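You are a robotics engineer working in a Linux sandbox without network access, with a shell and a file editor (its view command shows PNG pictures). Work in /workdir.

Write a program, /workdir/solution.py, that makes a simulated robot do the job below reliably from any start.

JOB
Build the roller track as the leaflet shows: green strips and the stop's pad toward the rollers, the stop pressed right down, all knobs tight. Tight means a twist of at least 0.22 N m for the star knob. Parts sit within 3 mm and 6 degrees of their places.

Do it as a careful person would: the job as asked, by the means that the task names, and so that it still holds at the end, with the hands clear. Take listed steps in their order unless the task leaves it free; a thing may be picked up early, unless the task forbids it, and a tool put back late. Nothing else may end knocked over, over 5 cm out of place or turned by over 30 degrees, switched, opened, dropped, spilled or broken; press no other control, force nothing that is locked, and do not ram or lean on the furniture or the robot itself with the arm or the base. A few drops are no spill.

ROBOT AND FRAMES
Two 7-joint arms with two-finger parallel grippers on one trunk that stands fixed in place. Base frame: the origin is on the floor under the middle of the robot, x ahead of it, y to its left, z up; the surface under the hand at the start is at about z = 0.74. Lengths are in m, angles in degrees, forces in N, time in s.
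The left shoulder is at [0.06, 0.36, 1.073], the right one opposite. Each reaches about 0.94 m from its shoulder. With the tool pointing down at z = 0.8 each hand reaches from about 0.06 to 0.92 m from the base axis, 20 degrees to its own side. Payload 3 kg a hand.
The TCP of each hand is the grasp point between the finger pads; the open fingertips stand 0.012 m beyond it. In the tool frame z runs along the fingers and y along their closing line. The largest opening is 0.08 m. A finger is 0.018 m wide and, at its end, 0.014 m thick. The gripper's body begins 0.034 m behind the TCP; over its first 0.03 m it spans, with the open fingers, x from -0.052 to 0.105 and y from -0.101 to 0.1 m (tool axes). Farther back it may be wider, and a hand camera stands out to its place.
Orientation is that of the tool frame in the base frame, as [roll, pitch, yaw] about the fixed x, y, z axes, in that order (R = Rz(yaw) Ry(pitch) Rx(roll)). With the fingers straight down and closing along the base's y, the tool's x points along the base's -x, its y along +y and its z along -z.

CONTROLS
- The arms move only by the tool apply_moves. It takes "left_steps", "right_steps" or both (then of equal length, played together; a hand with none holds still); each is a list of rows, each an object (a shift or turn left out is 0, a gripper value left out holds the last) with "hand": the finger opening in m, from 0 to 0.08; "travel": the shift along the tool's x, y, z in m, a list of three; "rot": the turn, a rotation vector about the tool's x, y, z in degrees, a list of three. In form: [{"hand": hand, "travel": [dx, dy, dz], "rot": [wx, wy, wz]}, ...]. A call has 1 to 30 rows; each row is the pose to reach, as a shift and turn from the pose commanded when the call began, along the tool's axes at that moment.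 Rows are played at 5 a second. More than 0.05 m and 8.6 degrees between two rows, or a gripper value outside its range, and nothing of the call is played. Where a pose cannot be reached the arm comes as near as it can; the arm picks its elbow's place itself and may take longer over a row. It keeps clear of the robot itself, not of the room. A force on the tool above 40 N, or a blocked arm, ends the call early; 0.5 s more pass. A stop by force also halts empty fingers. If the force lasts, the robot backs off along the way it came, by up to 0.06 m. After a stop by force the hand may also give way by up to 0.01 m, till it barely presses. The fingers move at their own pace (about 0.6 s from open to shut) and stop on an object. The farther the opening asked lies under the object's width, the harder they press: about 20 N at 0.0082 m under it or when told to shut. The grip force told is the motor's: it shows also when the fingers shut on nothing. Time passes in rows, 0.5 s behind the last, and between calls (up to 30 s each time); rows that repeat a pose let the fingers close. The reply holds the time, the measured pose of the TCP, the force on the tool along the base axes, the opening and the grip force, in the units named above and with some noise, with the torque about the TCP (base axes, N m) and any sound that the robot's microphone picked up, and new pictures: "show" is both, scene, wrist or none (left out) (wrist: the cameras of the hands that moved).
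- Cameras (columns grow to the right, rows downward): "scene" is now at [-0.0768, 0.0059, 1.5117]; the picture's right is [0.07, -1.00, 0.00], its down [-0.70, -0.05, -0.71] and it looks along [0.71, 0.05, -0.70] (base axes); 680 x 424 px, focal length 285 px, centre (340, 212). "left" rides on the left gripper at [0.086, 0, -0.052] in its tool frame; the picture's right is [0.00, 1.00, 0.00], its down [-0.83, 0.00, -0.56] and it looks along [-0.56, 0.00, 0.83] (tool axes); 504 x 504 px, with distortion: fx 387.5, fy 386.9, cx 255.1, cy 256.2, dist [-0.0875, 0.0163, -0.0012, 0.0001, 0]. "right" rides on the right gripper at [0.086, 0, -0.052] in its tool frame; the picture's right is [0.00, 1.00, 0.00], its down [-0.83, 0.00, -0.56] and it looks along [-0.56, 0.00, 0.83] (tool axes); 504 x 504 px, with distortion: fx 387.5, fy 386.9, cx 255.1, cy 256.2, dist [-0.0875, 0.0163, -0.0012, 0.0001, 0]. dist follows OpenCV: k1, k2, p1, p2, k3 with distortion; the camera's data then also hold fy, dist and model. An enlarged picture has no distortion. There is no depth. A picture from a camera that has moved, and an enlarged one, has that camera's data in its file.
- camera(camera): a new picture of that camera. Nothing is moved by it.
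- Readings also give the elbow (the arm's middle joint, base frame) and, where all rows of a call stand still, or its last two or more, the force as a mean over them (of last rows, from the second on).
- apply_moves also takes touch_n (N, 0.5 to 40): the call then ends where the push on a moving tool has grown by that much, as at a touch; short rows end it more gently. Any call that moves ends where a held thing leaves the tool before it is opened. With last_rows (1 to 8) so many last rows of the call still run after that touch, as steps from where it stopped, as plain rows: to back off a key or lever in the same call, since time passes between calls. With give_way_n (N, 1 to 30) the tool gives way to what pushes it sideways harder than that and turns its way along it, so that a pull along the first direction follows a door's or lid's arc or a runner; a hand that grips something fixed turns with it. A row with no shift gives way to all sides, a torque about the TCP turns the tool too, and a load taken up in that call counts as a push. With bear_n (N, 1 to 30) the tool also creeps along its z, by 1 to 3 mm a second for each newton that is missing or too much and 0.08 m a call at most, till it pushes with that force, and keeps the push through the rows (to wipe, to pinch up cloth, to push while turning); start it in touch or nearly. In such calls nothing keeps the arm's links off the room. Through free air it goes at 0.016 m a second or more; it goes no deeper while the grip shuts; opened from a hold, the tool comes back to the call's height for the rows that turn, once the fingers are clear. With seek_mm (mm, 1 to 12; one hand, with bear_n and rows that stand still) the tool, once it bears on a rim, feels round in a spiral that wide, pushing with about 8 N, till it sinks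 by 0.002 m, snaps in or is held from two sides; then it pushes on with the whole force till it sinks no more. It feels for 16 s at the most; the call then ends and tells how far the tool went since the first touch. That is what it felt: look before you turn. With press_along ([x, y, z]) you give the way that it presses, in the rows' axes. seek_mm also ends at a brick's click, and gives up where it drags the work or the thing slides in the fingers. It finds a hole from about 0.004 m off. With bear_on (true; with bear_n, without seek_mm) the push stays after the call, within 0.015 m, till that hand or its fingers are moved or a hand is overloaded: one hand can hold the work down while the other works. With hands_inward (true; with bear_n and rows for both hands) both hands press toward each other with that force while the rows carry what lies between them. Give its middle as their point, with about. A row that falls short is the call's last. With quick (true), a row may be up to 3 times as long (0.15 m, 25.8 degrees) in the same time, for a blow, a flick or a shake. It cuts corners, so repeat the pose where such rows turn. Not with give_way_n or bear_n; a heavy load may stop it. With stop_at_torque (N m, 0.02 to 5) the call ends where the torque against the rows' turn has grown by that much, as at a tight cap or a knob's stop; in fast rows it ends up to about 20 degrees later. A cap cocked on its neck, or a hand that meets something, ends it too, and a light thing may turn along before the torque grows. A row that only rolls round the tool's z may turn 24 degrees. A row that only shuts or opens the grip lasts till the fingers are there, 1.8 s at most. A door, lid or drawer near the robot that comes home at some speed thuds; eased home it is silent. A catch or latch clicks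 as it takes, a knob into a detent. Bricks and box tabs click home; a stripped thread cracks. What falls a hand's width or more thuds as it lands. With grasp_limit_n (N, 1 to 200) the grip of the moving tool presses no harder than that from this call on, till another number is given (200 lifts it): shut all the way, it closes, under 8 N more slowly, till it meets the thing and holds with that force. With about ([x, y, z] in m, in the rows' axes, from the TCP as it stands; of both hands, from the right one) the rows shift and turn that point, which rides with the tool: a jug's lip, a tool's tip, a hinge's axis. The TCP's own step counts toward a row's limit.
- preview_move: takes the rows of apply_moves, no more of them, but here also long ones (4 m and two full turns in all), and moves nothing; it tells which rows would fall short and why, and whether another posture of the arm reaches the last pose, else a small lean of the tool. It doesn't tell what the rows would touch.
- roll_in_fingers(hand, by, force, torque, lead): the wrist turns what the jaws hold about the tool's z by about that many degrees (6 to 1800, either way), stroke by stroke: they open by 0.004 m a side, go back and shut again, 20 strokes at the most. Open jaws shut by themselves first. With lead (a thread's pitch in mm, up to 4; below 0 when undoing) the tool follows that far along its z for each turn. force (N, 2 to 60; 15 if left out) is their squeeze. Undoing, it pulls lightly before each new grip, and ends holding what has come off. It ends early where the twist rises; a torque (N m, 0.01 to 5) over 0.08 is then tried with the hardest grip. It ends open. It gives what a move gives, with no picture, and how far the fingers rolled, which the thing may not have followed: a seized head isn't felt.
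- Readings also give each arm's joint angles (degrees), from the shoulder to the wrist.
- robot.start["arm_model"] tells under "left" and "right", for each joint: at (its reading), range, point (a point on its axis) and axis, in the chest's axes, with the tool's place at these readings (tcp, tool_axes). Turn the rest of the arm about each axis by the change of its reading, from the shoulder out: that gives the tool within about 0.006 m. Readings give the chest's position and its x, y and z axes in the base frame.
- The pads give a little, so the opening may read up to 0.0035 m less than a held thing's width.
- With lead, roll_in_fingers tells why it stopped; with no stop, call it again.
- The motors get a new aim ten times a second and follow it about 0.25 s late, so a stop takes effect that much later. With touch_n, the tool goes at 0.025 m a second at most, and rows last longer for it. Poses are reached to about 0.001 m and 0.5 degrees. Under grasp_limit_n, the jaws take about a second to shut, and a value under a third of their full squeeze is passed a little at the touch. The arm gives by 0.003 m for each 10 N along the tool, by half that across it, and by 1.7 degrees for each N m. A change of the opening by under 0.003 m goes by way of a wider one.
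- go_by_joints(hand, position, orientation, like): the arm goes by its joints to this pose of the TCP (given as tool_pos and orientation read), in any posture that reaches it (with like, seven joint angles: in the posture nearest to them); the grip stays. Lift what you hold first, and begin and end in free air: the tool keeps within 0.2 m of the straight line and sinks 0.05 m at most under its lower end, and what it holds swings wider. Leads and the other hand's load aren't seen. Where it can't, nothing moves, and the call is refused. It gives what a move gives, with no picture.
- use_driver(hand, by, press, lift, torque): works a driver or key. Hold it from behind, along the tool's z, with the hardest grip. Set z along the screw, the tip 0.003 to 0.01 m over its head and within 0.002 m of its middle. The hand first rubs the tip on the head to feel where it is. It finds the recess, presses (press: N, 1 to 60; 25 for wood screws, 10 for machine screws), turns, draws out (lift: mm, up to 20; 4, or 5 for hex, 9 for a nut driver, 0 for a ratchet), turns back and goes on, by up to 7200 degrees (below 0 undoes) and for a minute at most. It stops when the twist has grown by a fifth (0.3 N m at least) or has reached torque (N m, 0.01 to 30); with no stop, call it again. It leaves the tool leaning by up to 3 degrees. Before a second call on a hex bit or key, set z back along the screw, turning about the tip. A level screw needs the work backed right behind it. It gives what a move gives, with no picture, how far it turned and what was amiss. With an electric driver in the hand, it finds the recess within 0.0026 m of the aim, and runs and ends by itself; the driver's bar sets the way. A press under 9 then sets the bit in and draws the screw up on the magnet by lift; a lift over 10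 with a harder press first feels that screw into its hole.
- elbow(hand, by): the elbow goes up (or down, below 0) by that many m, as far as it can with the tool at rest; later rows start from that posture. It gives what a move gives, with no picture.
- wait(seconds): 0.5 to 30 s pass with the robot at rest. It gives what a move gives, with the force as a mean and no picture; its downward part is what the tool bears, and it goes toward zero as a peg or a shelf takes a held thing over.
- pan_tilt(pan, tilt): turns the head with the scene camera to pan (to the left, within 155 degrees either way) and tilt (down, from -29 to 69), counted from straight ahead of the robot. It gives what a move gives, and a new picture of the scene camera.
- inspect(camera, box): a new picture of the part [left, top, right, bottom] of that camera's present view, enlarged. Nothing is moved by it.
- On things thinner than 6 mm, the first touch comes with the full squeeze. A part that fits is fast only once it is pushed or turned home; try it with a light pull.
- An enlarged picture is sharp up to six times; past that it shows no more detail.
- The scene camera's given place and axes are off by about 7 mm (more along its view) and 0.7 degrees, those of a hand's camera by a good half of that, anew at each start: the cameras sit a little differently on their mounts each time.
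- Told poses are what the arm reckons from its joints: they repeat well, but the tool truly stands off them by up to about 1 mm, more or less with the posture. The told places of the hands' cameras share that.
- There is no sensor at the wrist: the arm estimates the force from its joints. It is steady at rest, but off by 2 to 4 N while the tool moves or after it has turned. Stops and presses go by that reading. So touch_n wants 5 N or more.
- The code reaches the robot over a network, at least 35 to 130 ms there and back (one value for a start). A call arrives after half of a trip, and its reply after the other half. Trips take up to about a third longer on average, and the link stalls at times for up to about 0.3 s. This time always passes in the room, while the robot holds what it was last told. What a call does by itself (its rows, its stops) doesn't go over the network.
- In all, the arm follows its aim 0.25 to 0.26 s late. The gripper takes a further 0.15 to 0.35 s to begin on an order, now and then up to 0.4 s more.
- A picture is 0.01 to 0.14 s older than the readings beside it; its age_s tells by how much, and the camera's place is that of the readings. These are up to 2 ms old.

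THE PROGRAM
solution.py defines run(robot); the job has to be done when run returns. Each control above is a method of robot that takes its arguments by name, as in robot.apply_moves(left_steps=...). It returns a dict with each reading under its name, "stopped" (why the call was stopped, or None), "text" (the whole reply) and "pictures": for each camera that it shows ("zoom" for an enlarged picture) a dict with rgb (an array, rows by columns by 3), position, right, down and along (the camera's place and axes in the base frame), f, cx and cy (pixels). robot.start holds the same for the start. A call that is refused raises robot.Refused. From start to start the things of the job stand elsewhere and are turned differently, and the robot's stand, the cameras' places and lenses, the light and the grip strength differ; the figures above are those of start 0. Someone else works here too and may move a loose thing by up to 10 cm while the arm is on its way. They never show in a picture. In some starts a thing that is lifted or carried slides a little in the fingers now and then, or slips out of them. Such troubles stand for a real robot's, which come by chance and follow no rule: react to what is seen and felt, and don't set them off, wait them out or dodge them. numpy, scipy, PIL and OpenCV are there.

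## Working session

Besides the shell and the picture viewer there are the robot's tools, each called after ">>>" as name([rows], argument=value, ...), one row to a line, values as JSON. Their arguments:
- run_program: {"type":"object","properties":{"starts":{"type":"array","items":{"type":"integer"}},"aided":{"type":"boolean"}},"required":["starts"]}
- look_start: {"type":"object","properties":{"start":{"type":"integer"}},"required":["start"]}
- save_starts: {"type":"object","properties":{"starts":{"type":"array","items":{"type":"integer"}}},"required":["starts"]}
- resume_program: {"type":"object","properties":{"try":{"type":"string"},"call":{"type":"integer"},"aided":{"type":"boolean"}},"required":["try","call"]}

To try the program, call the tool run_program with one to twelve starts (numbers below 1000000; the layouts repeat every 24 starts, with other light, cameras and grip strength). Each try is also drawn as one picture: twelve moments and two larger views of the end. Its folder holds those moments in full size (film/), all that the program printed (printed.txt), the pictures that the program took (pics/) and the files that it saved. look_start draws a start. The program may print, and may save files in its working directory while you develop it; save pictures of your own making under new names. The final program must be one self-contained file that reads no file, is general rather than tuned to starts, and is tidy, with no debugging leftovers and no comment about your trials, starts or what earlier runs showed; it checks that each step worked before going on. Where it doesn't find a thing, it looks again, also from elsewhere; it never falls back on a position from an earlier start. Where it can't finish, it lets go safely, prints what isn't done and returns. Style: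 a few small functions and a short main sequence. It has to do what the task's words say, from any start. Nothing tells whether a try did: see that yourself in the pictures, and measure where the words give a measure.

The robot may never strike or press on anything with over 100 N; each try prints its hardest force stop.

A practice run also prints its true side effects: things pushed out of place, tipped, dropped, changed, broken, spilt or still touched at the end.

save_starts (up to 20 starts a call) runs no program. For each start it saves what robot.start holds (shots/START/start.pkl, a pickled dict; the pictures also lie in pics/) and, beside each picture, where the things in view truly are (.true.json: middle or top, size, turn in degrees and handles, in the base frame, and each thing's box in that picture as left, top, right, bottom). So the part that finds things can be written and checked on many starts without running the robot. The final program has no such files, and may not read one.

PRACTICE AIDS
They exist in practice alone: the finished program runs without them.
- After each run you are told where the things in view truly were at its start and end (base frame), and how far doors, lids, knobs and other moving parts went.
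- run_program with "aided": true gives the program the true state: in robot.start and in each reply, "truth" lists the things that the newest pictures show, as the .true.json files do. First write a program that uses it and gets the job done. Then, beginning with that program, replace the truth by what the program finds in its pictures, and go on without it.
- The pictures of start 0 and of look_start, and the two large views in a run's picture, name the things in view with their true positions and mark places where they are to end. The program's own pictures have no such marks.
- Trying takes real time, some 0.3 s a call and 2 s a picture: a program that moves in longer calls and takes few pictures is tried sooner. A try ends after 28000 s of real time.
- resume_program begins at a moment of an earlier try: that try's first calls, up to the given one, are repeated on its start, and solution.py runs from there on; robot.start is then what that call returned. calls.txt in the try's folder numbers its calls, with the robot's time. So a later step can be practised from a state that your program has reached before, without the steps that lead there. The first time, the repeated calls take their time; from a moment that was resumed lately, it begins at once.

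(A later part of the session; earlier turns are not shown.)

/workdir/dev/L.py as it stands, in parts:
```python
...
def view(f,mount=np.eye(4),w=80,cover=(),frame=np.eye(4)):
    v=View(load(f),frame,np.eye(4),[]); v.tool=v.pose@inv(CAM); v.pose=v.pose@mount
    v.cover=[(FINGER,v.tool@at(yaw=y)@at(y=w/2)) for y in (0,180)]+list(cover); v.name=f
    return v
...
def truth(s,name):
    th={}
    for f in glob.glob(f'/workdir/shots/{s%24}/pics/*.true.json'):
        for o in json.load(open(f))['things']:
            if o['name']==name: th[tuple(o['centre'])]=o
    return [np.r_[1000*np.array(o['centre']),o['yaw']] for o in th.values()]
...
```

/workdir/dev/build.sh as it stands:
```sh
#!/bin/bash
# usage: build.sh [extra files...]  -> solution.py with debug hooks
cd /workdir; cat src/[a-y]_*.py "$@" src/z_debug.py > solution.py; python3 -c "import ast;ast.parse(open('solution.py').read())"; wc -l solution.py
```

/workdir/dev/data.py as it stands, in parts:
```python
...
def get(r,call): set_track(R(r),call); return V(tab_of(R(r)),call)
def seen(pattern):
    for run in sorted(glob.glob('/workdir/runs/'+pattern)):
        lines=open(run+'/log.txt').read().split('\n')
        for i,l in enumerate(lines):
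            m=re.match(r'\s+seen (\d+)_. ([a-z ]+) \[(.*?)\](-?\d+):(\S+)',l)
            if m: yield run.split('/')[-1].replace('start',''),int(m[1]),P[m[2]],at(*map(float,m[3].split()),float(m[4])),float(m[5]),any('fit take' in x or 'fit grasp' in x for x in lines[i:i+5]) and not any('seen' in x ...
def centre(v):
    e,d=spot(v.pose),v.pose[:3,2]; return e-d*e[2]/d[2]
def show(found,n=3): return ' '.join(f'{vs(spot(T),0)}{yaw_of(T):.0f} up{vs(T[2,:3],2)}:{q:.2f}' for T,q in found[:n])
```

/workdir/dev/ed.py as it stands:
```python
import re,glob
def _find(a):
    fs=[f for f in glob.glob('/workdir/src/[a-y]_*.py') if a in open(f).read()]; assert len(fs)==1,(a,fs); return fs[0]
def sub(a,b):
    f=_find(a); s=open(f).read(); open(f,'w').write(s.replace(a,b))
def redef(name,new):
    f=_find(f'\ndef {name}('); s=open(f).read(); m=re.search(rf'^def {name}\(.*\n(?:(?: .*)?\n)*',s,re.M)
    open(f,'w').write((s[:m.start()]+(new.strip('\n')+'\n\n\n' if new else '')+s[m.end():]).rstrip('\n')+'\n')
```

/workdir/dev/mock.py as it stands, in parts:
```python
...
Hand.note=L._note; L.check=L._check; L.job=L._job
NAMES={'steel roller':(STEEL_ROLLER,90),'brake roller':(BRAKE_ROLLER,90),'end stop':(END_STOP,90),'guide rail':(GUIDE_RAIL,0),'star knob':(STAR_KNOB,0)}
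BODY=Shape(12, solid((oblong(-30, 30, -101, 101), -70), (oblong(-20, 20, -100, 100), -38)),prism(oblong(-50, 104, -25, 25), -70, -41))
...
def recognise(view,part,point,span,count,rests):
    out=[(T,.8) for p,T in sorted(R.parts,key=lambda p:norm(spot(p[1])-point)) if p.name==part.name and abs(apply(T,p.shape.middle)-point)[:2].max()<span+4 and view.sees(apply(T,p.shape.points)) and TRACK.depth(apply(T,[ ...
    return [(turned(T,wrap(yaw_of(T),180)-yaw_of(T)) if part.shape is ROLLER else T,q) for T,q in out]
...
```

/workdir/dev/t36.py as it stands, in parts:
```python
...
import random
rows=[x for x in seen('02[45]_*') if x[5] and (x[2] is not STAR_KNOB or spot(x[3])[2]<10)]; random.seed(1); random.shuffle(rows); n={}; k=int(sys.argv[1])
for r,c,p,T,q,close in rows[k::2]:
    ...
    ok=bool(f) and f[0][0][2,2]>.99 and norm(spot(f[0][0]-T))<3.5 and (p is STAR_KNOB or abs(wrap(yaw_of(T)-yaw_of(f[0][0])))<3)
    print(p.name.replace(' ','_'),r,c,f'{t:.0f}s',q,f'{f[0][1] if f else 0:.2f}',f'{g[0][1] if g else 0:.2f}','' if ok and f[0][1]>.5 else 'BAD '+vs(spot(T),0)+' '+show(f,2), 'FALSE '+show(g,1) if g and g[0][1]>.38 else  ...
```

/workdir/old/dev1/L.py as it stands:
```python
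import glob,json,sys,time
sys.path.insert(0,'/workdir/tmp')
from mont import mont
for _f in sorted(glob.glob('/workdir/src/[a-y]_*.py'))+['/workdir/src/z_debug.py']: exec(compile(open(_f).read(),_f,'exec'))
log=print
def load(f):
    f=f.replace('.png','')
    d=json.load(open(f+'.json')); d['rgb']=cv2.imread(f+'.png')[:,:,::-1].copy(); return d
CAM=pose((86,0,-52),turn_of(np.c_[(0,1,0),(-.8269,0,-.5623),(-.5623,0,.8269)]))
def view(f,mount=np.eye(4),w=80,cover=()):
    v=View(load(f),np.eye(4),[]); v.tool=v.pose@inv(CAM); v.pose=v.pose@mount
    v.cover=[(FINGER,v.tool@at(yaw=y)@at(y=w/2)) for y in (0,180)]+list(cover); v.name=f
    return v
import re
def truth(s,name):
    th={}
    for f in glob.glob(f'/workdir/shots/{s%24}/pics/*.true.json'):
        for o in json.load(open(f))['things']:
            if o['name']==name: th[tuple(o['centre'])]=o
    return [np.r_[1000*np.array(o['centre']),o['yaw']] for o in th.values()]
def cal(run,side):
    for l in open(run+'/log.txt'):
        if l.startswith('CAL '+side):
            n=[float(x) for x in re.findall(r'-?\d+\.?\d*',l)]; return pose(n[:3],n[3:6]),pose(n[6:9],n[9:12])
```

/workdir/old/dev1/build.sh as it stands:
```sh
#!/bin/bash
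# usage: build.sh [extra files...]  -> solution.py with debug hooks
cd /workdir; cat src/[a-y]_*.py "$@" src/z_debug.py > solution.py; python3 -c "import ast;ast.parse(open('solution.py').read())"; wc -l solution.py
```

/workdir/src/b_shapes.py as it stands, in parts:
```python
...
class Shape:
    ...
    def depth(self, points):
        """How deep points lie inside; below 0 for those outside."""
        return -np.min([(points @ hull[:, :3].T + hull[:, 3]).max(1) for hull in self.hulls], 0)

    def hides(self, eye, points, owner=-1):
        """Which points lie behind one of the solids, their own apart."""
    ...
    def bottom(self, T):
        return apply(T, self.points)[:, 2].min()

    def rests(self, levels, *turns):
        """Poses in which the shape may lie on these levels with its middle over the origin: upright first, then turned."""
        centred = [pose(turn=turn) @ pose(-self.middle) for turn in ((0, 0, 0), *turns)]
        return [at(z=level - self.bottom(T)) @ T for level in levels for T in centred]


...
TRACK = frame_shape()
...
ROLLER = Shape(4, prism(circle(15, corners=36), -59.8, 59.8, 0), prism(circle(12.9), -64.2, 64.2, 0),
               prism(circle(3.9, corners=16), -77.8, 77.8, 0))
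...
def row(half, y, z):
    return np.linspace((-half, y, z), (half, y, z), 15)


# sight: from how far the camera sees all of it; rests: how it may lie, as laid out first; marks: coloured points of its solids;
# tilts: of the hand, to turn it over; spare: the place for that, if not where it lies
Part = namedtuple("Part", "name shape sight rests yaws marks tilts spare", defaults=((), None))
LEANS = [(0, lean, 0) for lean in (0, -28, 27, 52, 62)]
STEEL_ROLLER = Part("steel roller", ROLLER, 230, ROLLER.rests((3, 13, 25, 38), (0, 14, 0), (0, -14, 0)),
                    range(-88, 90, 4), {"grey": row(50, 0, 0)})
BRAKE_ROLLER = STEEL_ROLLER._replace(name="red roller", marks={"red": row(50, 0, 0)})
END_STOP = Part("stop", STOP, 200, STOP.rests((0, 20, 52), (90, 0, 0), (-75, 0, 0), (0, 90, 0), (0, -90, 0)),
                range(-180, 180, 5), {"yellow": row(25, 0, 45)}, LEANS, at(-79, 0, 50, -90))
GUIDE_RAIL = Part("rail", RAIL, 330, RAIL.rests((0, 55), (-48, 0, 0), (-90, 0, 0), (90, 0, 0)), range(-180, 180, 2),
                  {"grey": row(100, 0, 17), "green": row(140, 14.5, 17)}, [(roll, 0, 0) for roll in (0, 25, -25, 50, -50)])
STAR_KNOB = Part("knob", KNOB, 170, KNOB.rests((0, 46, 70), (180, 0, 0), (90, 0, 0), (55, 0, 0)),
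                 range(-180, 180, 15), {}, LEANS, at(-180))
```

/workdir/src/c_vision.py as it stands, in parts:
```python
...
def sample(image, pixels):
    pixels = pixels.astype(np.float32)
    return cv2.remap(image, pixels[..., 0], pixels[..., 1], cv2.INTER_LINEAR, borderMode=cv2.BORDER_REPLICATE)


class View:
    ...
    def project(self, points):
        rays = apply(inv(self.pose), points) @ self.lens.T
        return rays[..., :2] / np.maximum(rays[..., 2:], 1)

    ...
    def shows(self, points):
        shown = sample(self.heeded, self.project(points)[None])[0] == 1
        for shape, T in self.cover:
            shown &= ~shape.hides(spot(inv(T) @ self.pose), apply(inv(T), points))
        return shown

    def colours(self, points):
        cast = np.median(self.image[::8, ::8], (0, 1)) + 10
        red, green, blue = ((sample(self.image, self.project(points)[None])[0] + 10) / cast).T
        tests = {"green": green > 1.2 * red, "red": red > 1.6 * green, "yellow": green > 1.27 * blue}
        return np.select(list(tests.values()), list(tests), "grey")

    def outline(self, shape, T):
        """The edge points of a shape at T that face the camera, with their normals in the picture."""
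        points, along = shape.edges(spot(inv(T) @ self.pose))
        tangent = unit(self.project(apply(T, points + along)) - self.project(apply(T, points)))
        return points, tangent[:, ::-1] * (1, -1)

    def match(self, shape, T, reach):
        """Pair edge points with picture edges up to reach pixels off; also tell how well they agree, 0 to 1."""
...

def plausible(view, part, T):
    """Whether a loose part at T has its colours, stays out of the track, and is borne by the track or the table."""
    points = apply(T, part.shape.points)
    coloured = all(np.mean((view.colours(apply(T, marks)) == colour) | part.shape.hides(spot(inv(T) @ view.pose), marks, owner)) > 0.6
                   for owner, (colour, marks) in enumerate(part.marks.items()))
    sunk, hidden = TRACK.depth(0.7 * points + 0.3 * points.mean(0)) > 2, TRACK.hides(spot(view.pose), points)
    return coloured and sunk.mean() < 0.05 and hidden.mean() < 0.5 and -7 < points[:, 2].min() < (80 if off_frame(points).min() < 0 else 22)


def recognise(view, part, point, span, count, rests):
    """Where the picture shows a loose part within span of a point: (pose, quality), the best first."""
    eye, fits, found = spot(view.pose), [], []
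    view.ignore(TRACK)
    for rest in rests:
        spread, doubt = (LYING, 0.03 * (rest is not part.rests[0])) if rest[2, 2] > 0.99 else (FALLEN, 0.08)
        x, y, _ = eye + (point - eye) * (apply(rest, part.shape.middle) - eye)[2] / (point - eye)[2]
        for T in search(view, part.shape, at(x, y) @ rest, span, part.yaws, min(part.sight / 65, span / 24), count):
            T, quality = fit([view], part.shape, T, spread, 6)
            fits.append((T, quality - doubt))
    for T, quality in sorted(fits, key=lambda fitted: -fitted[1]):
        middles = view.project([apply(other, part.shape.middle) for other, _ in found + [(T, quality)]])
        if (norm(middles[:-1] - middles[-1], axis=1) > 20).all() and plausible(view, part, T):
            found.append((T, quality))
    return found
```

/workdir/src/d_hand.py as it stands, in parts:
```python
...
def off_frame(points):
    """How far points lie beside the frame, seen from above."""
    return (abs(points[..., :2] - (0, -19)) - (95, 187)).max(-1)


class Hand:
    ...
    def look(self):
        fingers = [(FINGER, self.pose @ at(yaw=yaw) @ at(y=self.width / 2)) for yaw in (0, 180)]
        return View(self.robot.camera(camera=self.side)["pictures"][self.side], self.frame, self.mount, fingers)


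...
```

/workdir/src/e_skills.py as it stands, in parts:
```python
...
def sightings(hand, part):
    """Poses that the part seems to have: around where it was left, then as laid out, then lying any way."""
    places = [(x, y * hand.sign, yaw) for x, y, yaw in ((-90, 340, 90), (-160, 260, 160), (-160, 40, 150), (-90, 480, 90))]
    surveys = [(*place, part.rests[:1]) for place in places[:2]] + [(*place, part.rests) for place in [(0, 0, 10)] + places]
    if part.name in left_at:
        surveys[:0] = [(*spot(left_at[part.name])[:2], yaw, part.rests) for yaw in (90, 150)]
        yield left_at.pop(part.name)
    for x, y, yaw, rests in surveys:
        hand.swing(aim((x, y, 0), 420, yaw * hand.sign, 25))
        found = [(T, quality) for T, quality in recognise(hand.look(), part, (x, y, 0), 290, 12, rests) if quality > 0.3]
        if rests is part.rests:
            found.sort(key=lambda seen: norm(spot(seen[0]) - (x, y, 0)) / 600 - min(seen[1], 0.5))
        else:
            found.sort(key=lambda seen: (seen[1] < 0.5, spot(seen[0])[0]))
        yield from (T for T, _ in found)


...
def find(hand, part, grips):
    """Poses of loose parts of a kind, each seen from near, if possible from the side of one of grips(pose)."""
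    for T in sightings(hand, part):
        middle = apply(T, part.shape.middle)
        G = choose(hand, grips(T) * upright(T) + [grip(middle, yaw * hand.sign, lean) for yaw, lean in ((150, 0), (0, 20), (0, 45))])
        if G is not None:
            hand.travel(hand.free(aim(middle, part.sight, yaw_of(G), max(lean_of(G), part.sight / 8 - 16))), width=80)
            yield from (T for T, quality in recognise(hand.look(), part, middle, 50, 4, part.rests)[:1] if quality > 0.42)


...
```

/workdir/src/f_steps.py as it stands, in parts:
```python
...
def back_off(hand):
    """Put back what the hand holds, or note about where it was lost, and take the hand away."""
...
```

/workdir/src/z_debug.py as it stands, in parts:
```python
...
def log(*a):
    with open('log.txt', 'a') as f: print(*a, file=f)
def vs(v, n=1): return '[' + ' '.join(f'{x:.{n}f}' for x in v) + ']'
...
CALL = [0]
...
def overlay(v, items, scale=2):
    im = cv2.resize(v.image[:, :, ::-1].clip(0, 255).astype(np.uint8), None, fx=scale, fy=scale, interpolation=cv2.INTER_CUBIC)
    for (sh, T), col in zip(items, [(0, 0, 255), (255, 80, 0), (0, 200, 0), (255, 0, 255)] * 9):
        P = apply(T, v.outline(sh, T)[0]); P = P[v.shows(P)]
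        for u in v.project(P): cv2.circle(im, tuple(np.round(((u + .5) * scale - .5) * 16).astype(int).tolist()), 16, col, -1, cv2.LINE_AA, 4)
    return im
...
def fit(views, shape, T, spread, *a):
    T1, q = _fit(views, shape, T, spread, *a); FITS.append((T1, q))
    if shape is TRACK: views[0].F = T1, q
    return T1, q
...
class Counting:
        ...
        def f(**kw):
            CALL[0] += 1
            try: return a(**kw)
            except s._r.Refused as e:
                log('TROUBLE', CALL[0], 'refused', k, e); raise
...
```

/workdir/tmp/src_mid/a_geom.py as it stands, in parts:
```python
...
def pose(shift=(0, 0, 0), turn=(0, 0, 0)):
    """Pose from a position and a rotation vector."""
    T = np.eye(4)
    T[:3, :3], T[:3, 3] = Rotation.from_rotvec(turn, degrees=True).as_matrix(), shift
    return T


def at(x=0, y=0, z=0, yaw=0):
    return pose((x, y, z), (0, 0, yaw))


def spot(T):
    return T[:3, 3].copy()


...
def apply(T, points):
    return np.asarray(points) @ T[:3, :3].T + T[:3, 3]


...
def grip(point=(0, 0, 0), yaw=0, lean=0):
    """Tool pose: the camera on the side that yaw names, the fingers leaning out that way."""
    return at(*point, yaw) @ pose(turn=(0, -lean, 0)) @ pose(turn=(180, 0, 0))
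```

```bash
cd /workdir/dev && export OMP_NUM_THREADS=1 && cat > t34.py <<'E'
from data import *
ims=[]
for r,c,p,pt in ('024_43',108,BRAKE_ROLLER,(-20,146,68)),('024_37',113,BRAKE_ROLLER,(-142,251,28)),('025_54',42,STEEL_ROLLER,(3,91,67)):
    v=get(r,c); f=recognise(v,p,np.array(pt),24,4,p.rests); print(show(f))
    for T,q in f[:1]: print(v.shows(apply(T,v.outline(ROLLER,T)[0])).mean())
    v.image*=(.6+.4*v.heeded[...,None]); ims.append(overlay(v,[(ROLLER,T) for T,q in f[:1]],1))
cv2.imwrite('../tmp/m.jpg',np.hstack(ims))
E
python3 t34.py
```

```text
[1 145 67]-8 up[-0.24 -0.00 0.97]:0.92 [-9 146 67]9 up[0.23 -0.00 0.97]:0.92 [-24 145 67]-7 up[-0.21 -0.01 0.98]:0.73
0.18840579710144928
[-142 251 29]85 up[0.00 -0.00 1.00]:0.49 [-149 268 17]85 up[0.00 0.00 1.00]:0.30 [-133 237 42]-84 up[0.24 0.00 0.97]:0.09
0.6739130434782609
[-2 95 67]12 up[0.24 -0.00 0.97]:0.92
0.1917808219178082
```

View /workdir/tmp/m.jpg

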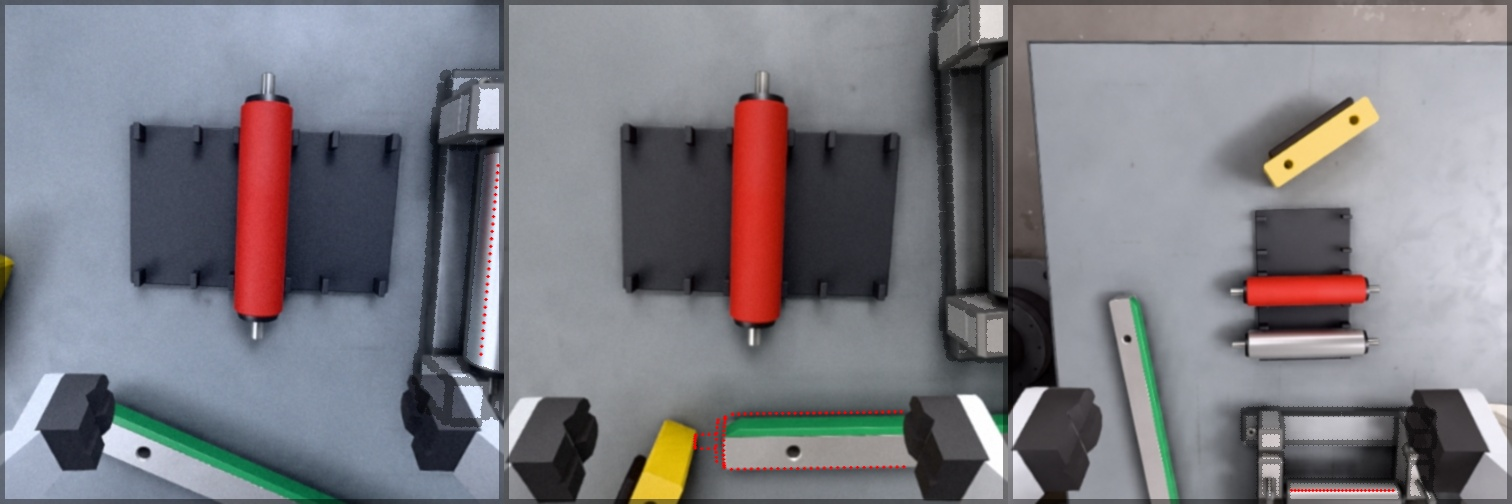

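```bash
cd /workdir/dev && export OMP_NUM_THREADS=1 && python3 - <<'E'
from ed import *
redef('plausible','''
def coloured(view, part, T):
    """Whether the picture shows the colours of a part at T; those of its further solids may lie behind the first."""
    return all(np.mean(view.colours(apply(T, marks)) == colour) > 0.6
               or owner and part.shape.hides(spot(inv(T) @ view.pose), marks, owner).all()
               for owner, (colour, marks) in enumerate(part.marks.items()))


def plausible(view, shape, T):
    """Whether a loose part at T is in sight, stays out of the track, and is borne by the track or the table."""
    points = apply(T, shape.points)
    in_sight = view.shows(apply(T, view.outline(shape, T)[0])).mean() > 0.4 and TRACK.hides(spot(view.pose), points).mean() < 0.5
    sunk = TRACK.depth(0.7 * points + 0.3 * points.mean(0)) > 2
    return in_sight and sunk.mean() < 0.05 and -7 < shape.bottom(T) < (80 if off_frame(points).min() < 0 else 25)
''')
sub("and plausible(view, part, T):","and coloured(view, part, T) and plausible(view, part.shape, T):")
sub('''            fits.append((T, quality - doubt))
''','''            fits += [(T, quality - doubt)] * bool(quality - doubt > part.sure - 0.12)
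''')
sub('"name shape sight rests','"name shape sight sure rests')
sub("ROLLER, 230, ","ROLLER, 230, 0.42, "); sub("STOP, 200, ","STOP, 200, 0.5, "); sub("RAIL, 330, ","RAIL, 330, 0.6, "); sub("KNOB, 170, ","KNOB, 170, 0.4, ")
sub('''# sight: from how far the camera sees all of it; rests: how it may lie, as laid out first; marks: coloured points of its solids;
# tilts''','''# sight: from how far the camera sees all of it; sure: the quality of fit that proves it; rests: how it may lie, as laid out first;
# marks: coloured points of its solids; tilts''')
sub("found = [(T, quality) for T, quality in recognise(hand.look(), part, (x, y, 0), 290, 12, rests) if quality > 0.3]","found = recognise(hand.look(), part, (x, y, 0), 290, 12, rests)")
sub("min(seen[1], 0.5)","min(seen[1], part.sure + 0.1)"); sub("(seen[1] < 0.5, ","(seen[1] < part.sure + 0.1, ")
sub("part, middle, 50, 4","part, middle, 40, 4")
E
cat > t39.py <<'E'
from data import *
import random
rows=[x for x in seen('02[45]_*') if not x[5] and x[4]>.45 and off_frame(spot(x[3]))>0]; random.seed(1); random.shuffle(rows); n={}; k=int(sys.argv[1])
for r,c,p,T,q,close in rows[k::2]:
    n[p.name]=n.get(p.name,0)+1
    if n[p.name]>(40 if p is STEEL_ROLLER else 10): continue
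    v=get(r,c)
    if spot(v.pose)[2]<380: continue
    f=recognise(v,p,centre(v),290,12,p.rests[:1]); tr=[o[:2]-(827,12) for o in truth(int(r[4:]),{'red roller':'brake roller','stop':'end stop','rail':'guide rail','knob':'star knob'}.get(p.name,p.name))]
    good=[min(norm(apply(U,p.shape.middle)[:2]-t) for t in tr)<15 for U,_ in f]
    print(p.name.replace(' ','_'),r,c,q,f'{f[0][1] if f else 0:.2f}','' if any(norm(spot(U-T))<4 for U,_ in f) else 'MISS '+vs(spot(T),0),'' if all(good) else 'OTHER '+show([x for x,g in zip(f,good) if not g]).replace('-0.00','0').replace('0.00','0'),flush=True)
E
python3 t39.py 0 > ../tmp/o0.txt & python3 t39.py 1 > ../tmp/o1.txt; wait; cat ../tmp/o[01].txt | sort | grep 'MISS\|OTHER'; cat ../tmp/o[01].txt | awk '{n[$1]++; a[$1]+=$4; b[$1]+=$5} END{for(k in n) print k,n[k],a[k]/n[k],b[k]/n[k]}'
```

```text
knob 024_25 501 0.85 0.88  OTHER [191 -108 -0]90 up[0 0 1.00]:0.33
knob 025_56 730 0.71 0.71  OTHER [-176 -335 -0]0 up[0 0 1.00]:0.71 [158 -216 -1]90 up[0 0 1.00]:0.31
knob 025_61 730 0.69 0.70  OTHER [148 -252 -0]90 up[0 0 1.00]:0.30
knob 025_70 292 0.65 0.63  OTHER [-248 30 -0]90 up[0 0 1.00]:0.63
rail 025_71 237 0.55 0.00 MISS [102 3 0] 
red_roller 024_34 104 0.48 0.59  OTHER [-129 282 18]1 up[0 0 1.00]:0.33
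red_roller 025_59 142 0.68 0.68  OTHER [-55 228 18]23 up[0 0 1.00]:0.68 [-32 238 18]23 up[0 0 1.00]:0.30
steel_roller 024_25 24 0.57 0.63  OTHER [-40 313 18]-4 up[0 0 1.00]:0.33
steel_roller 024_26 42 0.73 0.76  OTHER [-248 378 18]88 up[0 0 1.00]:0.33
steel_roller 024_26 61 0.71 0.72  OTHER [142 -265 18]-85 up[0 0 1.00]:0.38
steel_roller 024_29 119 0.62 0.48 MISS [-59 -256 18] OTHER [-38 -341 18]82 up[0 0 1.00]:0.38 [-223 -401 18]-79 up[0 0 1.00]:0.33
steel_roller 024_31 128 0.5 0.55  OTHER [-32 -323 18]-75 up[0 0 1.00]:0.47 [32 -305 18]-75 up[0 0 1.00]:0.44 [140 -183 18]-86 up[0 0 1.00]:0.33
steel_roller 024_31 90 0.55 0.53  OTHER [32 -305 18]-75 up[0 0 1.00]:0.36 [140 -181 18]-86 up[0 0 1.00]:0.35
steel_roller 024_34 123 0.58 0.65  OTHER [-61 -327 18]-78 up[0 0 1.00]:0.45 [-242 -267 18]80 up[0 0 1.00]:0.39 [3 -312 18]-78 up[0 0 1.00]:0.37
steel_roller 024_34 42 0.49 0.52  OTHER [-119 251 18]1 up[0 0 1.00]:0.39
steel_roller 024_34 63 0.63 0.68  OTHER [-68 -335 18]-78 up[0 0 1.00]:0.34
steel_roller 024_34 83 0.59 0.64  OTHER [-63 -338 18]-73 up[0 0 1.00]:0.34 [5 -321 17]-78 up[0 0 1.00]:0.33
steel_roller 024_35 79 0.46 0.49  OTHER [168 -212 18]-85 up[0 0 1.00]:0.33 [187 -186 18]86 up[0 0 1.00]:0.31
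steel_roller 024_37 79 0.61 0.63  OTHER [-59 -306 18]-89 up[0 0 1.00]:0.32 [149 -210 19]88 up[0 0 1.00]:0.31
steel_roller 024_40 79 0.6 0.64  OTHER [135 -213 18]-85 up[0 0 1.00]:0.32
steel_roller 024_43 24 0.59 0.57  OTHER [-17 281 18]87 up[0 0 1.00]:0.31
steel_roller 024_43 42 0.61 0.61  OTHER [-15 262 18]-89 up[0 0 1.00]:0.30
steel_roller 024_43 63 0.64 0.63 MISS [-74 -250 18] 
steel_roller 024_43 83 0.56 0.58  OTHER [147 -200 18]89 up[0 0 1.00]:0.33 [-106 -303 18]-87 up[0 0 1.00]:0.30
steel_roller 025_50 83 0.59 0.58  OTHER [-265 -354 18]-85 up[0 0 1.00]:0.33
steel_roller 025_54 123 0.61 0.64  OTHER [-44 -349 18]74 up[0 0 1.00]:0.39
steel_roller 025_54 24 0.65 0.65  OTHER [-33 339 18]2 up[0 0 1.00]:0.36
steel_roller 025_55 44 0.58 0.60  OTHER [6 297 18]-1 up[0 0 1.00]:0.34
steel_roller 025_55 63 0.54 0.55  OTHER [-33 -330 18]-73 up[0 0 1.00]:0.35
steel_roller 025_56 119 0.48 0.48  OTHER [-59 -338 18]89 up[0 0 1.00]:0.35 [-234 -310 18]-90 up[0 0 1.00]:0.34
steel_roller 025_56 24 0.64 0.64  OTHER [-112 263 19]-5 up[0 0 1.00]:0.36
steel_roller 025_56 61 0.63 0.64  OTHER [-105 -345 18]-1 up[0 0 1.00]:0.32
steel_roller 025_59 163 0.48 0.46  OTHER [-266 -340 18]75 up[0 0 1.00]:0.38 [-31 -330 18]87 up[0 0 1.00]:0.34 [35 -334 18]87 up[0 0 1.00]:0.32
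steel_roller 025_59 173 0.47 0.48  OTHER [-267 -340 17]75 up[0 0 1.00]:0.39 [35 -334 18]87 up[0 0 1.00]:0.31
steel_roller 025_61 125 0.54 0.55  OTHER [-10 -293 18]-3 up[0 0 1.00]:0.32
steel_roller 025_62 129 0.48 0.50 MISS [-49 -315 18] OTHER [-40 -286 18]-2 up[0 0 1.00]:0.36
steel_roller 025_62 91 0.53 0.53  OTHER [-239 -373 18]-85 up[0 0 1.00]:0.33
steel_roller 025_67 79 0.61 0.60  OTHER [-38 -302 18]91 up[0 0 1.00]:0.33
steel_roller 025_70 127 0.53 0.52  OTHER [-77 -296 18]92 up[0 0 1.00]:0.44 [-144 -299 18]-87 up[0 0 1.00]:0.37
steel_roller 025_70 63 0.59 0.55 MISS [-112 -247 18] 
stop 024_25 171 0.9 0.93  OTHER [-48 471 -0]-23 up[0 0 1.00]:0.93
stop 025_62 160 0.92 0.92  OTHER [-122 454 -0]-7 up[0 0 1.00]:0.92
steel_roller 76 0.588816 0.601579
red_roller 19 0.581579 0.628421
rail 17 0.775294 0.777059
knob 19 0.773684 0.782632
stop 18 0.876111 0.897222
```

```bash
cd /workdir/dev && export OMP_NUM_THREADS=1 && cat > t40.py <<'E'
from data import *
def feat(v,T):
    cast=np.median(v.image[::8,::8],(0,1))+10
    b=np.array([np.median(((sample(v.image,v.project(apply(T,row(50,y,0)))[None])[0]+10)/cast)[:,1]) for y in (-11,-6,0,6,11)])
    return b[2],b.max(),b.max()/b.min()
a=[feat(get(r,c),T) for r,c,p,T,q,close in seen('02[45]_*') if p is STEEL_ROLLER and q>.5 and off_frame(spot(T))>0]
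print(np.percentile(a,(0,1,5,50),axis=0))
print(feat(get('025_63',79),at(-1,-126,34,17)@pose(turn=(0,21,0))),feat(get('025_63',162),at(4,-125,18,32)))
for l in open('../tmp/o0.txt').readlines()+open('../tmp/o1.txt').readlines():
    if l.startswith('steel') and 'OTHER' in l:
        w=l.split(); v=get(w[1],int(w[2]))
        for m in re.finditer(r'\[(\S+ \S+ \S+)\](\S+) up.*?:(\S+)',l.split('OTHER')[1]):
            if float(m[3])>.365: print(m[1],m[2],m[3],vs(feat(v,at(*map(float,m[1].split()),float(m[2]))),2))
E
python3 t40.py
```

```text
[[0.93 1.12 1.36]
 [0.96 1.18 1.39]
 [1.   1.31 1.48]
 [1.13 1.81 2.04]]
(np.float32(1.9336299), np.float32(1.9336299), np.float32(2.0586529)) (np.float32(1.7523762), np.float32(1.7523762), np.float32(2.5951037))
-119 251 18 1 0.39 [0.17 0.29 2.46]
-44 -349 18 74 0.39 [0.49 0.51 1.13]
-32 -323 18 -75 0.47 [0.46 0.51 1.26]
32 -305 18 -75 0.44 [0.51 0.57 1.15]
-267 -340 17 75 0.39 [1.21 1.21 1.13]
-61 -327 18 -78 0.45 [0.40 0.45 1.42]
-242 -267 18 80 0.39 [1.49 1.49 1.47]
3 -312 18 -78 0.37 [0.45 0.47 1.22]
-266 -340 18 75 0.38 [1.21 1.21 1.16]
142 -265 18 -85 0.38 [1.28 1.28 1.32]
-77 -296 18 92 0.44 [0.42 0.45 1.12]
-144 -299 18 -87 0.37 [0.37 0.41 1.24]
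-38 -341 18 82 0.38 [0.39 0.43 1.22]
```

```bash
cd /workdir/dev && export OMP_NUM_THREADS=1 && python3 - <<'E'
from ed import *
sub('''"yellow": green > 1.27 * blue}''','''"yellow": green > 1.27 * blue, "black": green < 0.6}''')
sub("(seen[1] < part.sure + 0.1, ","(-min(seen[1], part.sure + 0.1), ")
E
cat > t41.py <<'E'
from data import *
import collections
out=collections.defaultdict(list)
for run in sorted(glob.glob('/workdir/runs/025_*'))[int(sys.argv[1])::2]:
    r=run.split('/')[-1].replace('start',''); k=0
    for l in open(run+'/log.txt'):
        if l.startswith('STEP'): st=int(l.split()[1]); k=0
        m=re.match(r'\s+fit measure (\d+)_. (\w+) .* at \[(.*?)\] \[(.*?)\] q \S+ F\[(.*?)\](\S+)',l)
        if m:
            k+=1
            if k not in (2,3): continue
            v=get(r,int(m[1])); T=pose(np.array(m[3].split(),float),np.array(m[4].split(),float)); v.cover.append((getattr(L,m[2]),T))
            t=time.time(); off,q=fit([v],TRACK,at(),(1.5,1.5,1.5,.1,.1,.1)); d=spot(off)-np.array(m[5].split(),float)
            out[st,m[2]].append((float(m[6]),q,*d,time.time()-t))
            if r=='025_67' and st==20: print(m[1],m[5],m[6],vs(spot(off)),q)
for k,a in sorted(out.items()):
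    a=np.array(a); print(k,len(a),'old q min/mean %.2f %.2f new %.2f %.2f'%(a[:,0].min(),a[:,0].mean(),a[:,1].min(),a[:,1].mean()),vs(a[:,2:5].mean(0)),vs(abs(a[:,2:5]).max(0)),'%.1fs'%a[:,5].mean())
E
python3 t41.py 0 > ../tmp/o0.txt & python3 t41.py 1; wait; cat ../tmp/o0.txt
```

```text
(2, 'ROLLER') 12 old q min/mean 0.22 0.57 new 0.18 0.57 [-0.0 0.0 0.0] [0.0 0.0 0.1] 0.1s
(3, 'ROLLER') 12 old q min/mean 0.35 0.63 new 0.39 0.69 [0.0 0.1 -0.2] [0.5 0.3 0.7] 0.1s
(4, 'ROLLER') 12 old q min/mean 0.46 0.53 new 0.43 0.52 [-0.0 -0.0 0.0] [0.2 0.7 0.4] 0.2s
(5, 'ROLLER') 12 old q min/mean 0.45 0.61 new 0.51 0.63 [-0.0 -0.1 0.0] [0.1 0.5 0.8] 0.2s
(6, 'ROLLER') 12 old q min/mean 0.22 0.42 new 0.35 0.48 [-0.1 -0.1 0.1] [0.9 0.7 1.8] 0.3s
(7, 'ROLLER') 10 old q min/mean 0.30 0.48 new 0.39 0.55 [-0.0 -0.2 -0.6] [0.1 1.1 1.0] 0.3s
(8, 'STOP') 10 old q min/mean 0.00 0.74 new 0.55 0.66 [-0.0 0.2 0.2] [0.3 0.7 0.5] 0.3s
(9, 'STOP') 10 old q min/mean 0.40 0.50 new 0.39 0.56 [0.1 0.1 -0.2] [0.6 1.1 0.6] 0.3s
(11, 'RAIL') 10 old q min/mean 0.64 0.75 new 0.50 0.57 [0.1 -0.1 0.2] [0.3 0.3 0.4] 0.4s
(12, 'RAIL') 10 old q min/mean 0.56 0.68 new 0.63 0.72 [-0.1 0.2 0.0] [0.4 0.3 0.8] 0.4s
(13, 'RAIL') 10 old q min/mean 0.00 0.00 new 0.71 0.86 [0.0 0.1 0.2] [0.0 0.9 0.8] 0.4s
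(14, 'KNOB') 10 old q min/mean 0.00 0.00 new 0.00 0.00 [0.0 0.0 0.0] [0.0 0.0 0.0] 0.4s
(15, 'KNOB') 10 old q min/mean 0.61 0.72 new 0.40 0.53 [0.7 0.4 -0.3] [1.1 1.0 0.8] 0.6s
(17, 'KNOB') 10 old q min/mean 0.00 0.10 new 0.00 0.06 [-0.2 -0.2 -0.3] [1.2 0.9 1.5] 0.6s
(18, 'KNOB') 10 old q min/mean 0.44 0.53 new 0.43 0.53 [-1.0 0.3 -1.9] [1.2 0.5 2.5] 0.7s
(20, 'KNOB') 10 old q min/mean 0.42 0.53 new 0.55 0.59 [-0.4 1.2 -0.2] [0.7 1.6 0.4] 0.8s
(22, 'KNOB') 10 old q min/mean 0.55 0.73 new 0.56 0.74 [0.3 -0.1 -0.6] [0.8 0.8 0.9] 1.1s
0582 0.9 -1.8 0.1 0.22 [0.9 -1.6 0.0] 0.5156068585875789
0584 0.9 -1.3 0.1 0.26 [0.9 -1.6 0.1] 0.4678959287307041
(2, 'ROLLER') 12 old q min/mean 0.47 0.60 new 0.47 0.60 [0.0 -0.0 -0.0] [0.0 0.0 0.0] 0.1s
(3, 'ROLLER') 12 old q min/mean 0.58 0.72 new 0.70 0.75 [-0.0 0.1 -0.1] [0.1 0.2 0.8] 0.1s
(4, 'ROLLER') 12 old q min/mean 0.39 0.56 new 0.49 0.56 [0.0 -0.2 -0.1] [0.2 1.0 0.5] 0.2s
(5, 'ROLLER') 12 old q min/mean 0.40 0.61 new 0.44 0.60 [0.0 -0.2 0.1] [0.3 1.4 0.6] 0.2s
(6, 'ROLLER') 12 old q min/mean 0.32 0.42 new 0.35 0.47 [-0.0 -0.0 -0.0] [0.6 0.8 1.3] 0.3s
(7, 'ROLLER') 10 old q min/mean 0.36 0.49 new 0.41 0.53 [0.0 -0.1 -0.4] [0.1 0.6 1.4] 0.3s
(8, 'STOP') 10 old q min/mean 0.57 0.79 new 0.47 0.60 [-0.0 0.2 0.1] [0.2 0.8 0.8] 0.3s
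(9, 'STOP') 10 old q min/mean 0.39 0.48 new 0.36 0.49 [0.0 0.1 -0.2] [0.5 0.7 0.7] 0.3s
(10, 'STOP') 1 old q min/mean 0.60 0.60 new 0.58 0.58 [-0.5 0.7 -0.6] [0.5 0.7 0.6] 0.4s
(11, 'RAIL') 8 old q min/mean 0.63 0.70 new 0.42 0.49 [0.1 -0.2 0.2] [0.4 0.4 0.3] 0.4s
(12, 'RAIL') 8 old q min/mean 0.67 0.73 new 0.68 0.78 [0.0 0.2 -0.1] [0.3 0.3 0.3] 0.4s
(13, 'RAIL') 8 old q min/mean 0.00 0.00 new 0.63 0.77 [-0.0 -0.1 0.2] [0.6 0.5 0.6] 0.4s
(14, 'KNOB') 8 old q min/mean 0.00 0.00 new 0.00 0.00 [0.0 0.0 0.0] [0.0 0.0 0.0] 0.5s
(15, 'KNOB') 8 old q min/mean 0.53 0.65 new 0.46 0.65 [0.1 0.2 -0.2] [0.6 0.4 0.9] 0.5s
(17, 'KNOB') 8 old q min/mean 0.00 0.00 new 0.00 0.00 [0.0 0.0 0.0] [0.0 0.0 0.0] 0.5s
(18, 'KNOB') 8 old q min/mean 0.44 0.51 new 0.44 0.52 [-1.0 0.2 -1.4] [1.5 0.8 2.0] 0.7s
(20, 'KNOB') 8 old q min/mean 0.22 0.45 new 0.47 0.62 [-0.1 0.7 -0.3] [0.3 1.3 1.3] 0.8s
(22, 'KNOB') 6 old q min/mean 0.33 0.60 new 0.72 0.81 [0.3 0.4 -0.4] [1.5 1.0 0.7] 1.0s
```

```bash
cd /workdir && cat > dev/lost.sh <<'E'
#!/bin/bash
# lost.sh RUNDIR OLDSTEP NEWSTEP UNTIL CALL HANDINDEX PART X Y : resume right after a loss
cd /workdir
python3 - "$@" <<'P'
import json,sys
r,old,new,until,call,h,part,x,y=sys.argv[1:]
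s=[x for x in map(json.loads,open(f'runs/{r}/states.txt')) if x['step']==int(old)][0]; s['step']=int(new); s['call']=int(call); s['left_at']={}
open('tmp/resume.py','w').write(f'''
RESUME={s!r}
UNTIL={until}
def PRE(*hands):
    h=hands[{h}]; h.part,h.source,h.held={part},grip(({x},{y},20)),grip(); back_off(h)
''')
P
dev/build.sh tmp/resume.py
E
chmod +x dev/lost.sh; for a in "63 60 72" "55 176 188" "56 480 490" "70 605 615"; do set -- $a; dev/lb 025_start$1 $2 $3 x | grep 'STEP\|take' | cut -c1-110; done; dev/lost.sh 025_start63 4 4 6 72 1 STEEL_ROLLER -50 -320
```

```text
STEP 4 fit_roller right call 61 05:48:26
  take 0070_r ROLLER n2 d [0.6 -0.5 -1] [0 0 0] at [-66.6 -381.6 17.4] [0 0.1 -9.1] q 0.78
STEP 11 pass_far_rail left call 177 05:53:12
  take 0186_l RAIL n2 d [0.3 -0.1 0.6] [0.1 0 0] at [-230.9 229 0.4] [-0.1 0.1 -104.8] q 0.97
  take 0488_r KNOB n8 d [0.2 0 0.5] [0 0 -0.2] at [-139.4 -468.4 0.1] [0 0 -16.5] q 0.53
  take 0613_r KNOB n34 d [-0.6 -0.1 -0.4] [-0.2 0 1] at [31.7 -355.3 -1.7] [-0.3 -0.2 8.6] q 0.42
1062 solution.py
```

>>> resume_program(try="025_start63", call=72)

```text
start 63: the program ran to its end; ended at 259 s after 50 calls; force stops 0; side effects: none; picture: runs/026_start63/film.png
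truly, at the start (base frame, m): steel roller middle [0.786, 0.357, 0.76], turned -89.0 degrees; steel roller middle [0.788, 0.241, 0.76], turned -89.0 degrees; steel roller middle [0.778, -0.254, 0.76], turned -99.0 degrees; steel roller middle [0.769, -0.311, 0.76], turned -99.0 degrees; brake roller middle [0.787, 0.299, 0.76], turned -89.0 degrees; steel roller middle [0.759, -0.369, 0.76], turned -99.0 degrees; guide rail middle [0.652, 0.247, 0.75], turned -93.0 degrees; guide rail middle [0.559, -0.24, 0.75], turned -91.0 degrees; star knob middle [0.646, -0.473, 0.751], turned -70.0 degrees; star knob middle [0.815, -0.5, 0.751], turned -93.0 degrees; star knob middle [0.902, -0.372, 0.751], turned -55.0 degrees; star knob middle [0.752, -0.486, 0.751], turned -100.0 degrees; end stop middle [0.802, 0.476, 0.766], turned -98.0 degrees; roller cradle middle [0.769, -0.311, 0.749], turned -99.0 degrees
truly, at the end (base frame, m): steel roller middle [0.827, 0.096, 0.78], turned -90.0 degrees; steel roller middle [0.827, 0.152, 0.78], turned -90.0 degrees; steel roller middle [0.778, -0.254, 0.76], turned -99.0 degrees; steel roller middle [0.827, -0.016, 0.78], turned -90.0 degrees; brake roller middle [0.787, 0.3, 0.76], turned -89.0 degrees; steel roller middle [0.826, 0.044, 0.788], turned -99.0 degrees; guide rail middle [0.652, 0.247, 0.75], turned -93.0 degrees; guide rail middle [0.559, -0.24, 0.75], turned -91.0 degrees; star knob middle [0.646, -0.473, 0.751], turned -70.0 degrees; star knob middle [0.815, -0.5, 0.751], turned -93.0 degrees; star knob middle [0.902, -0.372, 0.751], turned -55.0 degrees; star knob middle [0.752, -0.486, 0.751], turned -100.0 degrees; end stop middle [0.802, 0.476, 0.766], turned -98.0 degrees; roller cradle middle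 [0.769, -0.311, 0.749], turned -99.0 degrees; roller cradle middle [0.787, 0.3, 0.749], turned -89.0 degrees
Not done: fit_roller, pass_stop, fit_stop, press_stop, fit_far_rail, fit_near_rail, pass_knob, start_knob, tighten_knob
```

```bash
cd /workdir; ls runs | tail -1; dev/lb '026*' 0 999 | cut -c1-150
```

```text
026_start63
 #1 l 124.5 [-173.9 412.9 260.5] 90.1 0 F [-2 3.7 -0.5] w 80 0
 #2 r 125.7 [-2.9 -10.3 120.6] -2.5 19.7 F [0 -1.5 0.3] w 0 25.1
 #75 r 126.9 [-29.9 -22 120.6] -2.4 19.9 F [0 -0.8 0.5] w 9.9 0
 #76 r 128.3 [-29.3 -21.6 180.2] -2.4 19.9 F [-0.8 -2.7 2] w 9.9 0
STEP 4 fit_roller right call 76 08:02:58
 #77 r 132.2 [-92.3 -172.5 136] 1.8 38 F [0.1 -3.5 -1.7] w 80 0.1
 seen 0078_r steel roller
 #79 r 140.8 [-92.4 -172.8 199.8] 1.8 38 F [-0.7 -3.5 1.3] w 80 0.1
 #80 r 143.8 [-48.7 -183 329.2] -89.9 24.9 F [1.3 -5.4 -0.6] w 80 0.1
 seen 0081_r steel roller [-49.2 -266.2 17.6]-9:0.63 [-58.3 -323.8 17.8]-9:0.56 [8.5 -120.5 17.7]11:0.50 [157.7 -116.6 42.5]-84:0.42 up
 #82 r 177.8 [1.1 -120.9 163] -0.3 20.2 F [0 -2.7 -0.5] w 80 0
 seen 0083_r steel roller [-2.4 -126.7 34.6]16:0.59 up[-0.3 0 1]
 #84 r 187.4 [-20 -132.2 87.4] 15.4 4.3 F [-0.7 -0.9 -0.1] w 45.8 0
 #85 r 189.9 [-20.2 -132.5 42.6] 15.4 4.3 F [0.5 -1.1 -0.9] w 45.8 0.1
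  grasp 0086_r ROLLER n10 d [0.4 -0.2 -0.6] [0 0 0] at [-2 -126.9 34] [-2.2 16.3 16.2] q 0.52
 #87 r 192.2 [-20.3 -132.7 42.9] 15.4 4.3 F [0.2 -1.5 -1.3] w 29.3 32.3
 #88 r 195.2 [-20.5 28.4 81.9] -0.7 19.8 F [1.6 -1.7 -1.6] w 29.3 32.2
  m 0089_r ROLLER n2 d [-0.6 0.5 -1.8] [0 4.3 0.2] at [-0.2 29 77] [-0.3 4.4 0.4] q 0.60 F[0.2 -0.4 -0.4]0.49
 #90 r 197 [-21.2 27 64.2] -1.3 24.3 F [0.6 -4 -0.7] w 29.3 32
  m 0091_r ROLLER n2 d [2.3 -0.1 -4.7] [0 4.1 0.3] at [1.7 27.5 56.2] [0.1 4.1 0.3] q 0.70 F[0.1 -0.7 -0.1]0.61
 #92 r 198.5 [-22.7 27.8 65.9] -1.8 28.4 F [1.6 -1.6 -1.4] w 29.3 31.6
  m 0093_r ROLLER n2 d [0.8 0.1 -1.9] [0 -0.6 -0.1] at [1.6 28.2 57.7] [0.1 -0.6 -0.2] q 0.68 F[-0.1 -0.3 -0.1]0.47
 #94 r 199.9 [-24.4 27.6 68.6] -1.9 27.8 F [1.8 -2.1 -0.8] w 29.3 32.2
  m 0095_r ROLLER n2 d [0.1 0.4 -0.4] [0 -0.5 0] at [-0.1 28.4 59.7] [0.1 -0.5 -0.2] q 0.78 F[0.1 -0.5 -0.2]0.47
 #96 r 203.2 [-23.5 28 53.5] -2.1 27.9 F [0.7 -0.6 8.3] w 29.3 32.1
  m 0097_r ROLLER n2 d [-0.3 0.2 -5.3] [0 5.7 0.2] at [0.5 28.9 39.3] [0.3 5 -0.1] q 0.72 F[0 -0.6 -0.5]0.52
 #98 r 205.8 [-23.4 28 53.5] -2.1 27.8 F [-1 0.4 -0.7] w 39.4 0.2
 #99 r 207.4 [-24.7 27.7 107.1] -1.6 27.8 F [-2.3 -0.5 -0.4] w 39.4 0
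  m 0100_r ROLLER n62 d [-0.2 -0.7 -2.5] [-1.3 0.3 0.4] at [-0.2 27.3 37.5] [-1.3 0.3 0.4] q 0.30 F[0.3 -0.4 -0.6]0.57
STEP 5 fit_roller right call 100 08:05:24
 #101 r 210.7 [-24.7 27.9 199.6] -1.6 27.7 F [-1.3 -1.7 -0.7] w 79.5 0.1
 #102 r 213.7 [-89.4 -348.7 332] -89.7 24.9 F [-2 -0.4 -2.3] w 79.5 0
 seen 0103_r steel roller [-58.8 -326.7 18.1]-13:0.53 [-48.6 -262.6 17.8]-12:0.52
 #104 r 223.1 [-51.1 -329.7 163.2] -13.3 13.9 F [0.6 1.5 -0.8] w 79.5 0.1
 seen 0105_r steel roller [-58.4 -323.6 18.7]-9:0.63
 #106 r 235.3 [-72 -321.9 66.4] -9.5 14.4 F [0.1 -0.9 -1.1] w 46.4 0
 #107 r 237.7 [-72.9 -321.4 20.2] -9.5 14.4 F [-1.2 2.3 0.8] w 46.4 0
  grasp 0108_r ROLLER n2 d [0.8 0.2 -1] [0 0 0] at [-57.6 -323.4 17.6] [0 0.1 -9] q 0.65
 #109 r 239.3 [-72.8 -321.3 20.3] -9.5 14.4 F [-0.9 2 0.9] w 29 31.7
 #110 r 243.8 [-15.9 -27.8 83.2] -0.5 14.4 F [1.7 2.8 -2.9] w 29 32.3
  m 0111_r ROLLER n2 d [0 0.3 0.2] [0 0.4 0.2] at [-0.5 -27.5 80.7] [0.4 0.5 0.3] q 0.71 F[0.1 -0.5 -0.3]0.40
 #112 r 245.6 [-15.4 -28.1 62.7] -0.9 14.8 F [-0.3 2.8 -1.2] w 29 32.2
  m 0113_r ROLLER n2 d [0.1 -1.3 -0.4] [0 -0.5 -0.2] at [0.1 -29.2 59.9] [-0.3 -0.4 -0.4] q 0.66 F[0.3 -0.3 -0.5]0.34
 #114 r 247.1 [-15.1 -27.3 63] -0.4 14.2 F [-1.1 2.8 -0.5] w 29 32.1
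  m 0115_r ROLLER n2 d [-0.3 0.5 -0.1] [0 -0.3 0] at [0 -27.8 60] [-0.2 -0.1 0.1] q 0.78 F[0.1 -0.6 -0.2]0.37
 #116 r 250.3 [-15 -27.6 42] -0.4 14.2 F [1.3 -1.3 -2.1] w 29 32
  m 0117_r ROLLER n2 d [0 0.2 2.1] [0 -0.4 0] at [0.1 -27.9 41.1] [-0.2 -0.5 0.1] q 0.57 F[-0.1 0.6 0]0.17
 #118 r 252.3 [-15 -27.5 41.5] -0.4 14.2 F [1.5 -1.8 0.5] w 39.1 0.1
 #119 r 253.8 [-15.2 -27.6 101.7] -0.4 14.2 F [0.1 -2.3 -0.8] w 39.1 0
  m 0120_r ROLLER n2 d [-0.1 0.4 -0.1] [0 0 0.1] at [-0.1 -27.6 39.9] [0 0 0.1] q 0.60 F[0.3 -0.4 -0.6]0.59
 #121 r 255.9 [-15.3 -28.2 199.7] -0.5 14.2 F [1.7 -1.3 1] w 80 0
 #122 r 258.6 [-200 -400.3 259.7] -90.2 0.1 F [1.6 -0.3 -2.3] w 80 0
END 122 08:06:38
```

```bash
cd /workdir/dev && ./pm 4 0.75 026_63:86o 026_63:95o 026_63:97o 026_63:100o; grep -h -B1 '^STEP' ../runs/02[45]*/log.txt | grep 'fit measure' | sed 's/.*_. \([A-Z]*\) .* q \([0-9.]*\).*/\1 \2/' | sort | awk '{n[$1]++; if(n[$1]<=8) s[$1]=s[$1]" "$2} END{for(k in n) print k,n[k],s[k]}'
```

```text
ROLLER 142  0.51 0.53 0.54 0.54 0.54 0.54 0.54 0.55
RAIL 32  0.44 0.50 0.53 0.54 0.55 0.56 0.57 0.58
STOP 18  0.82 0.83 0.84 0.85 0.85 0.85 0.86 0.86
```

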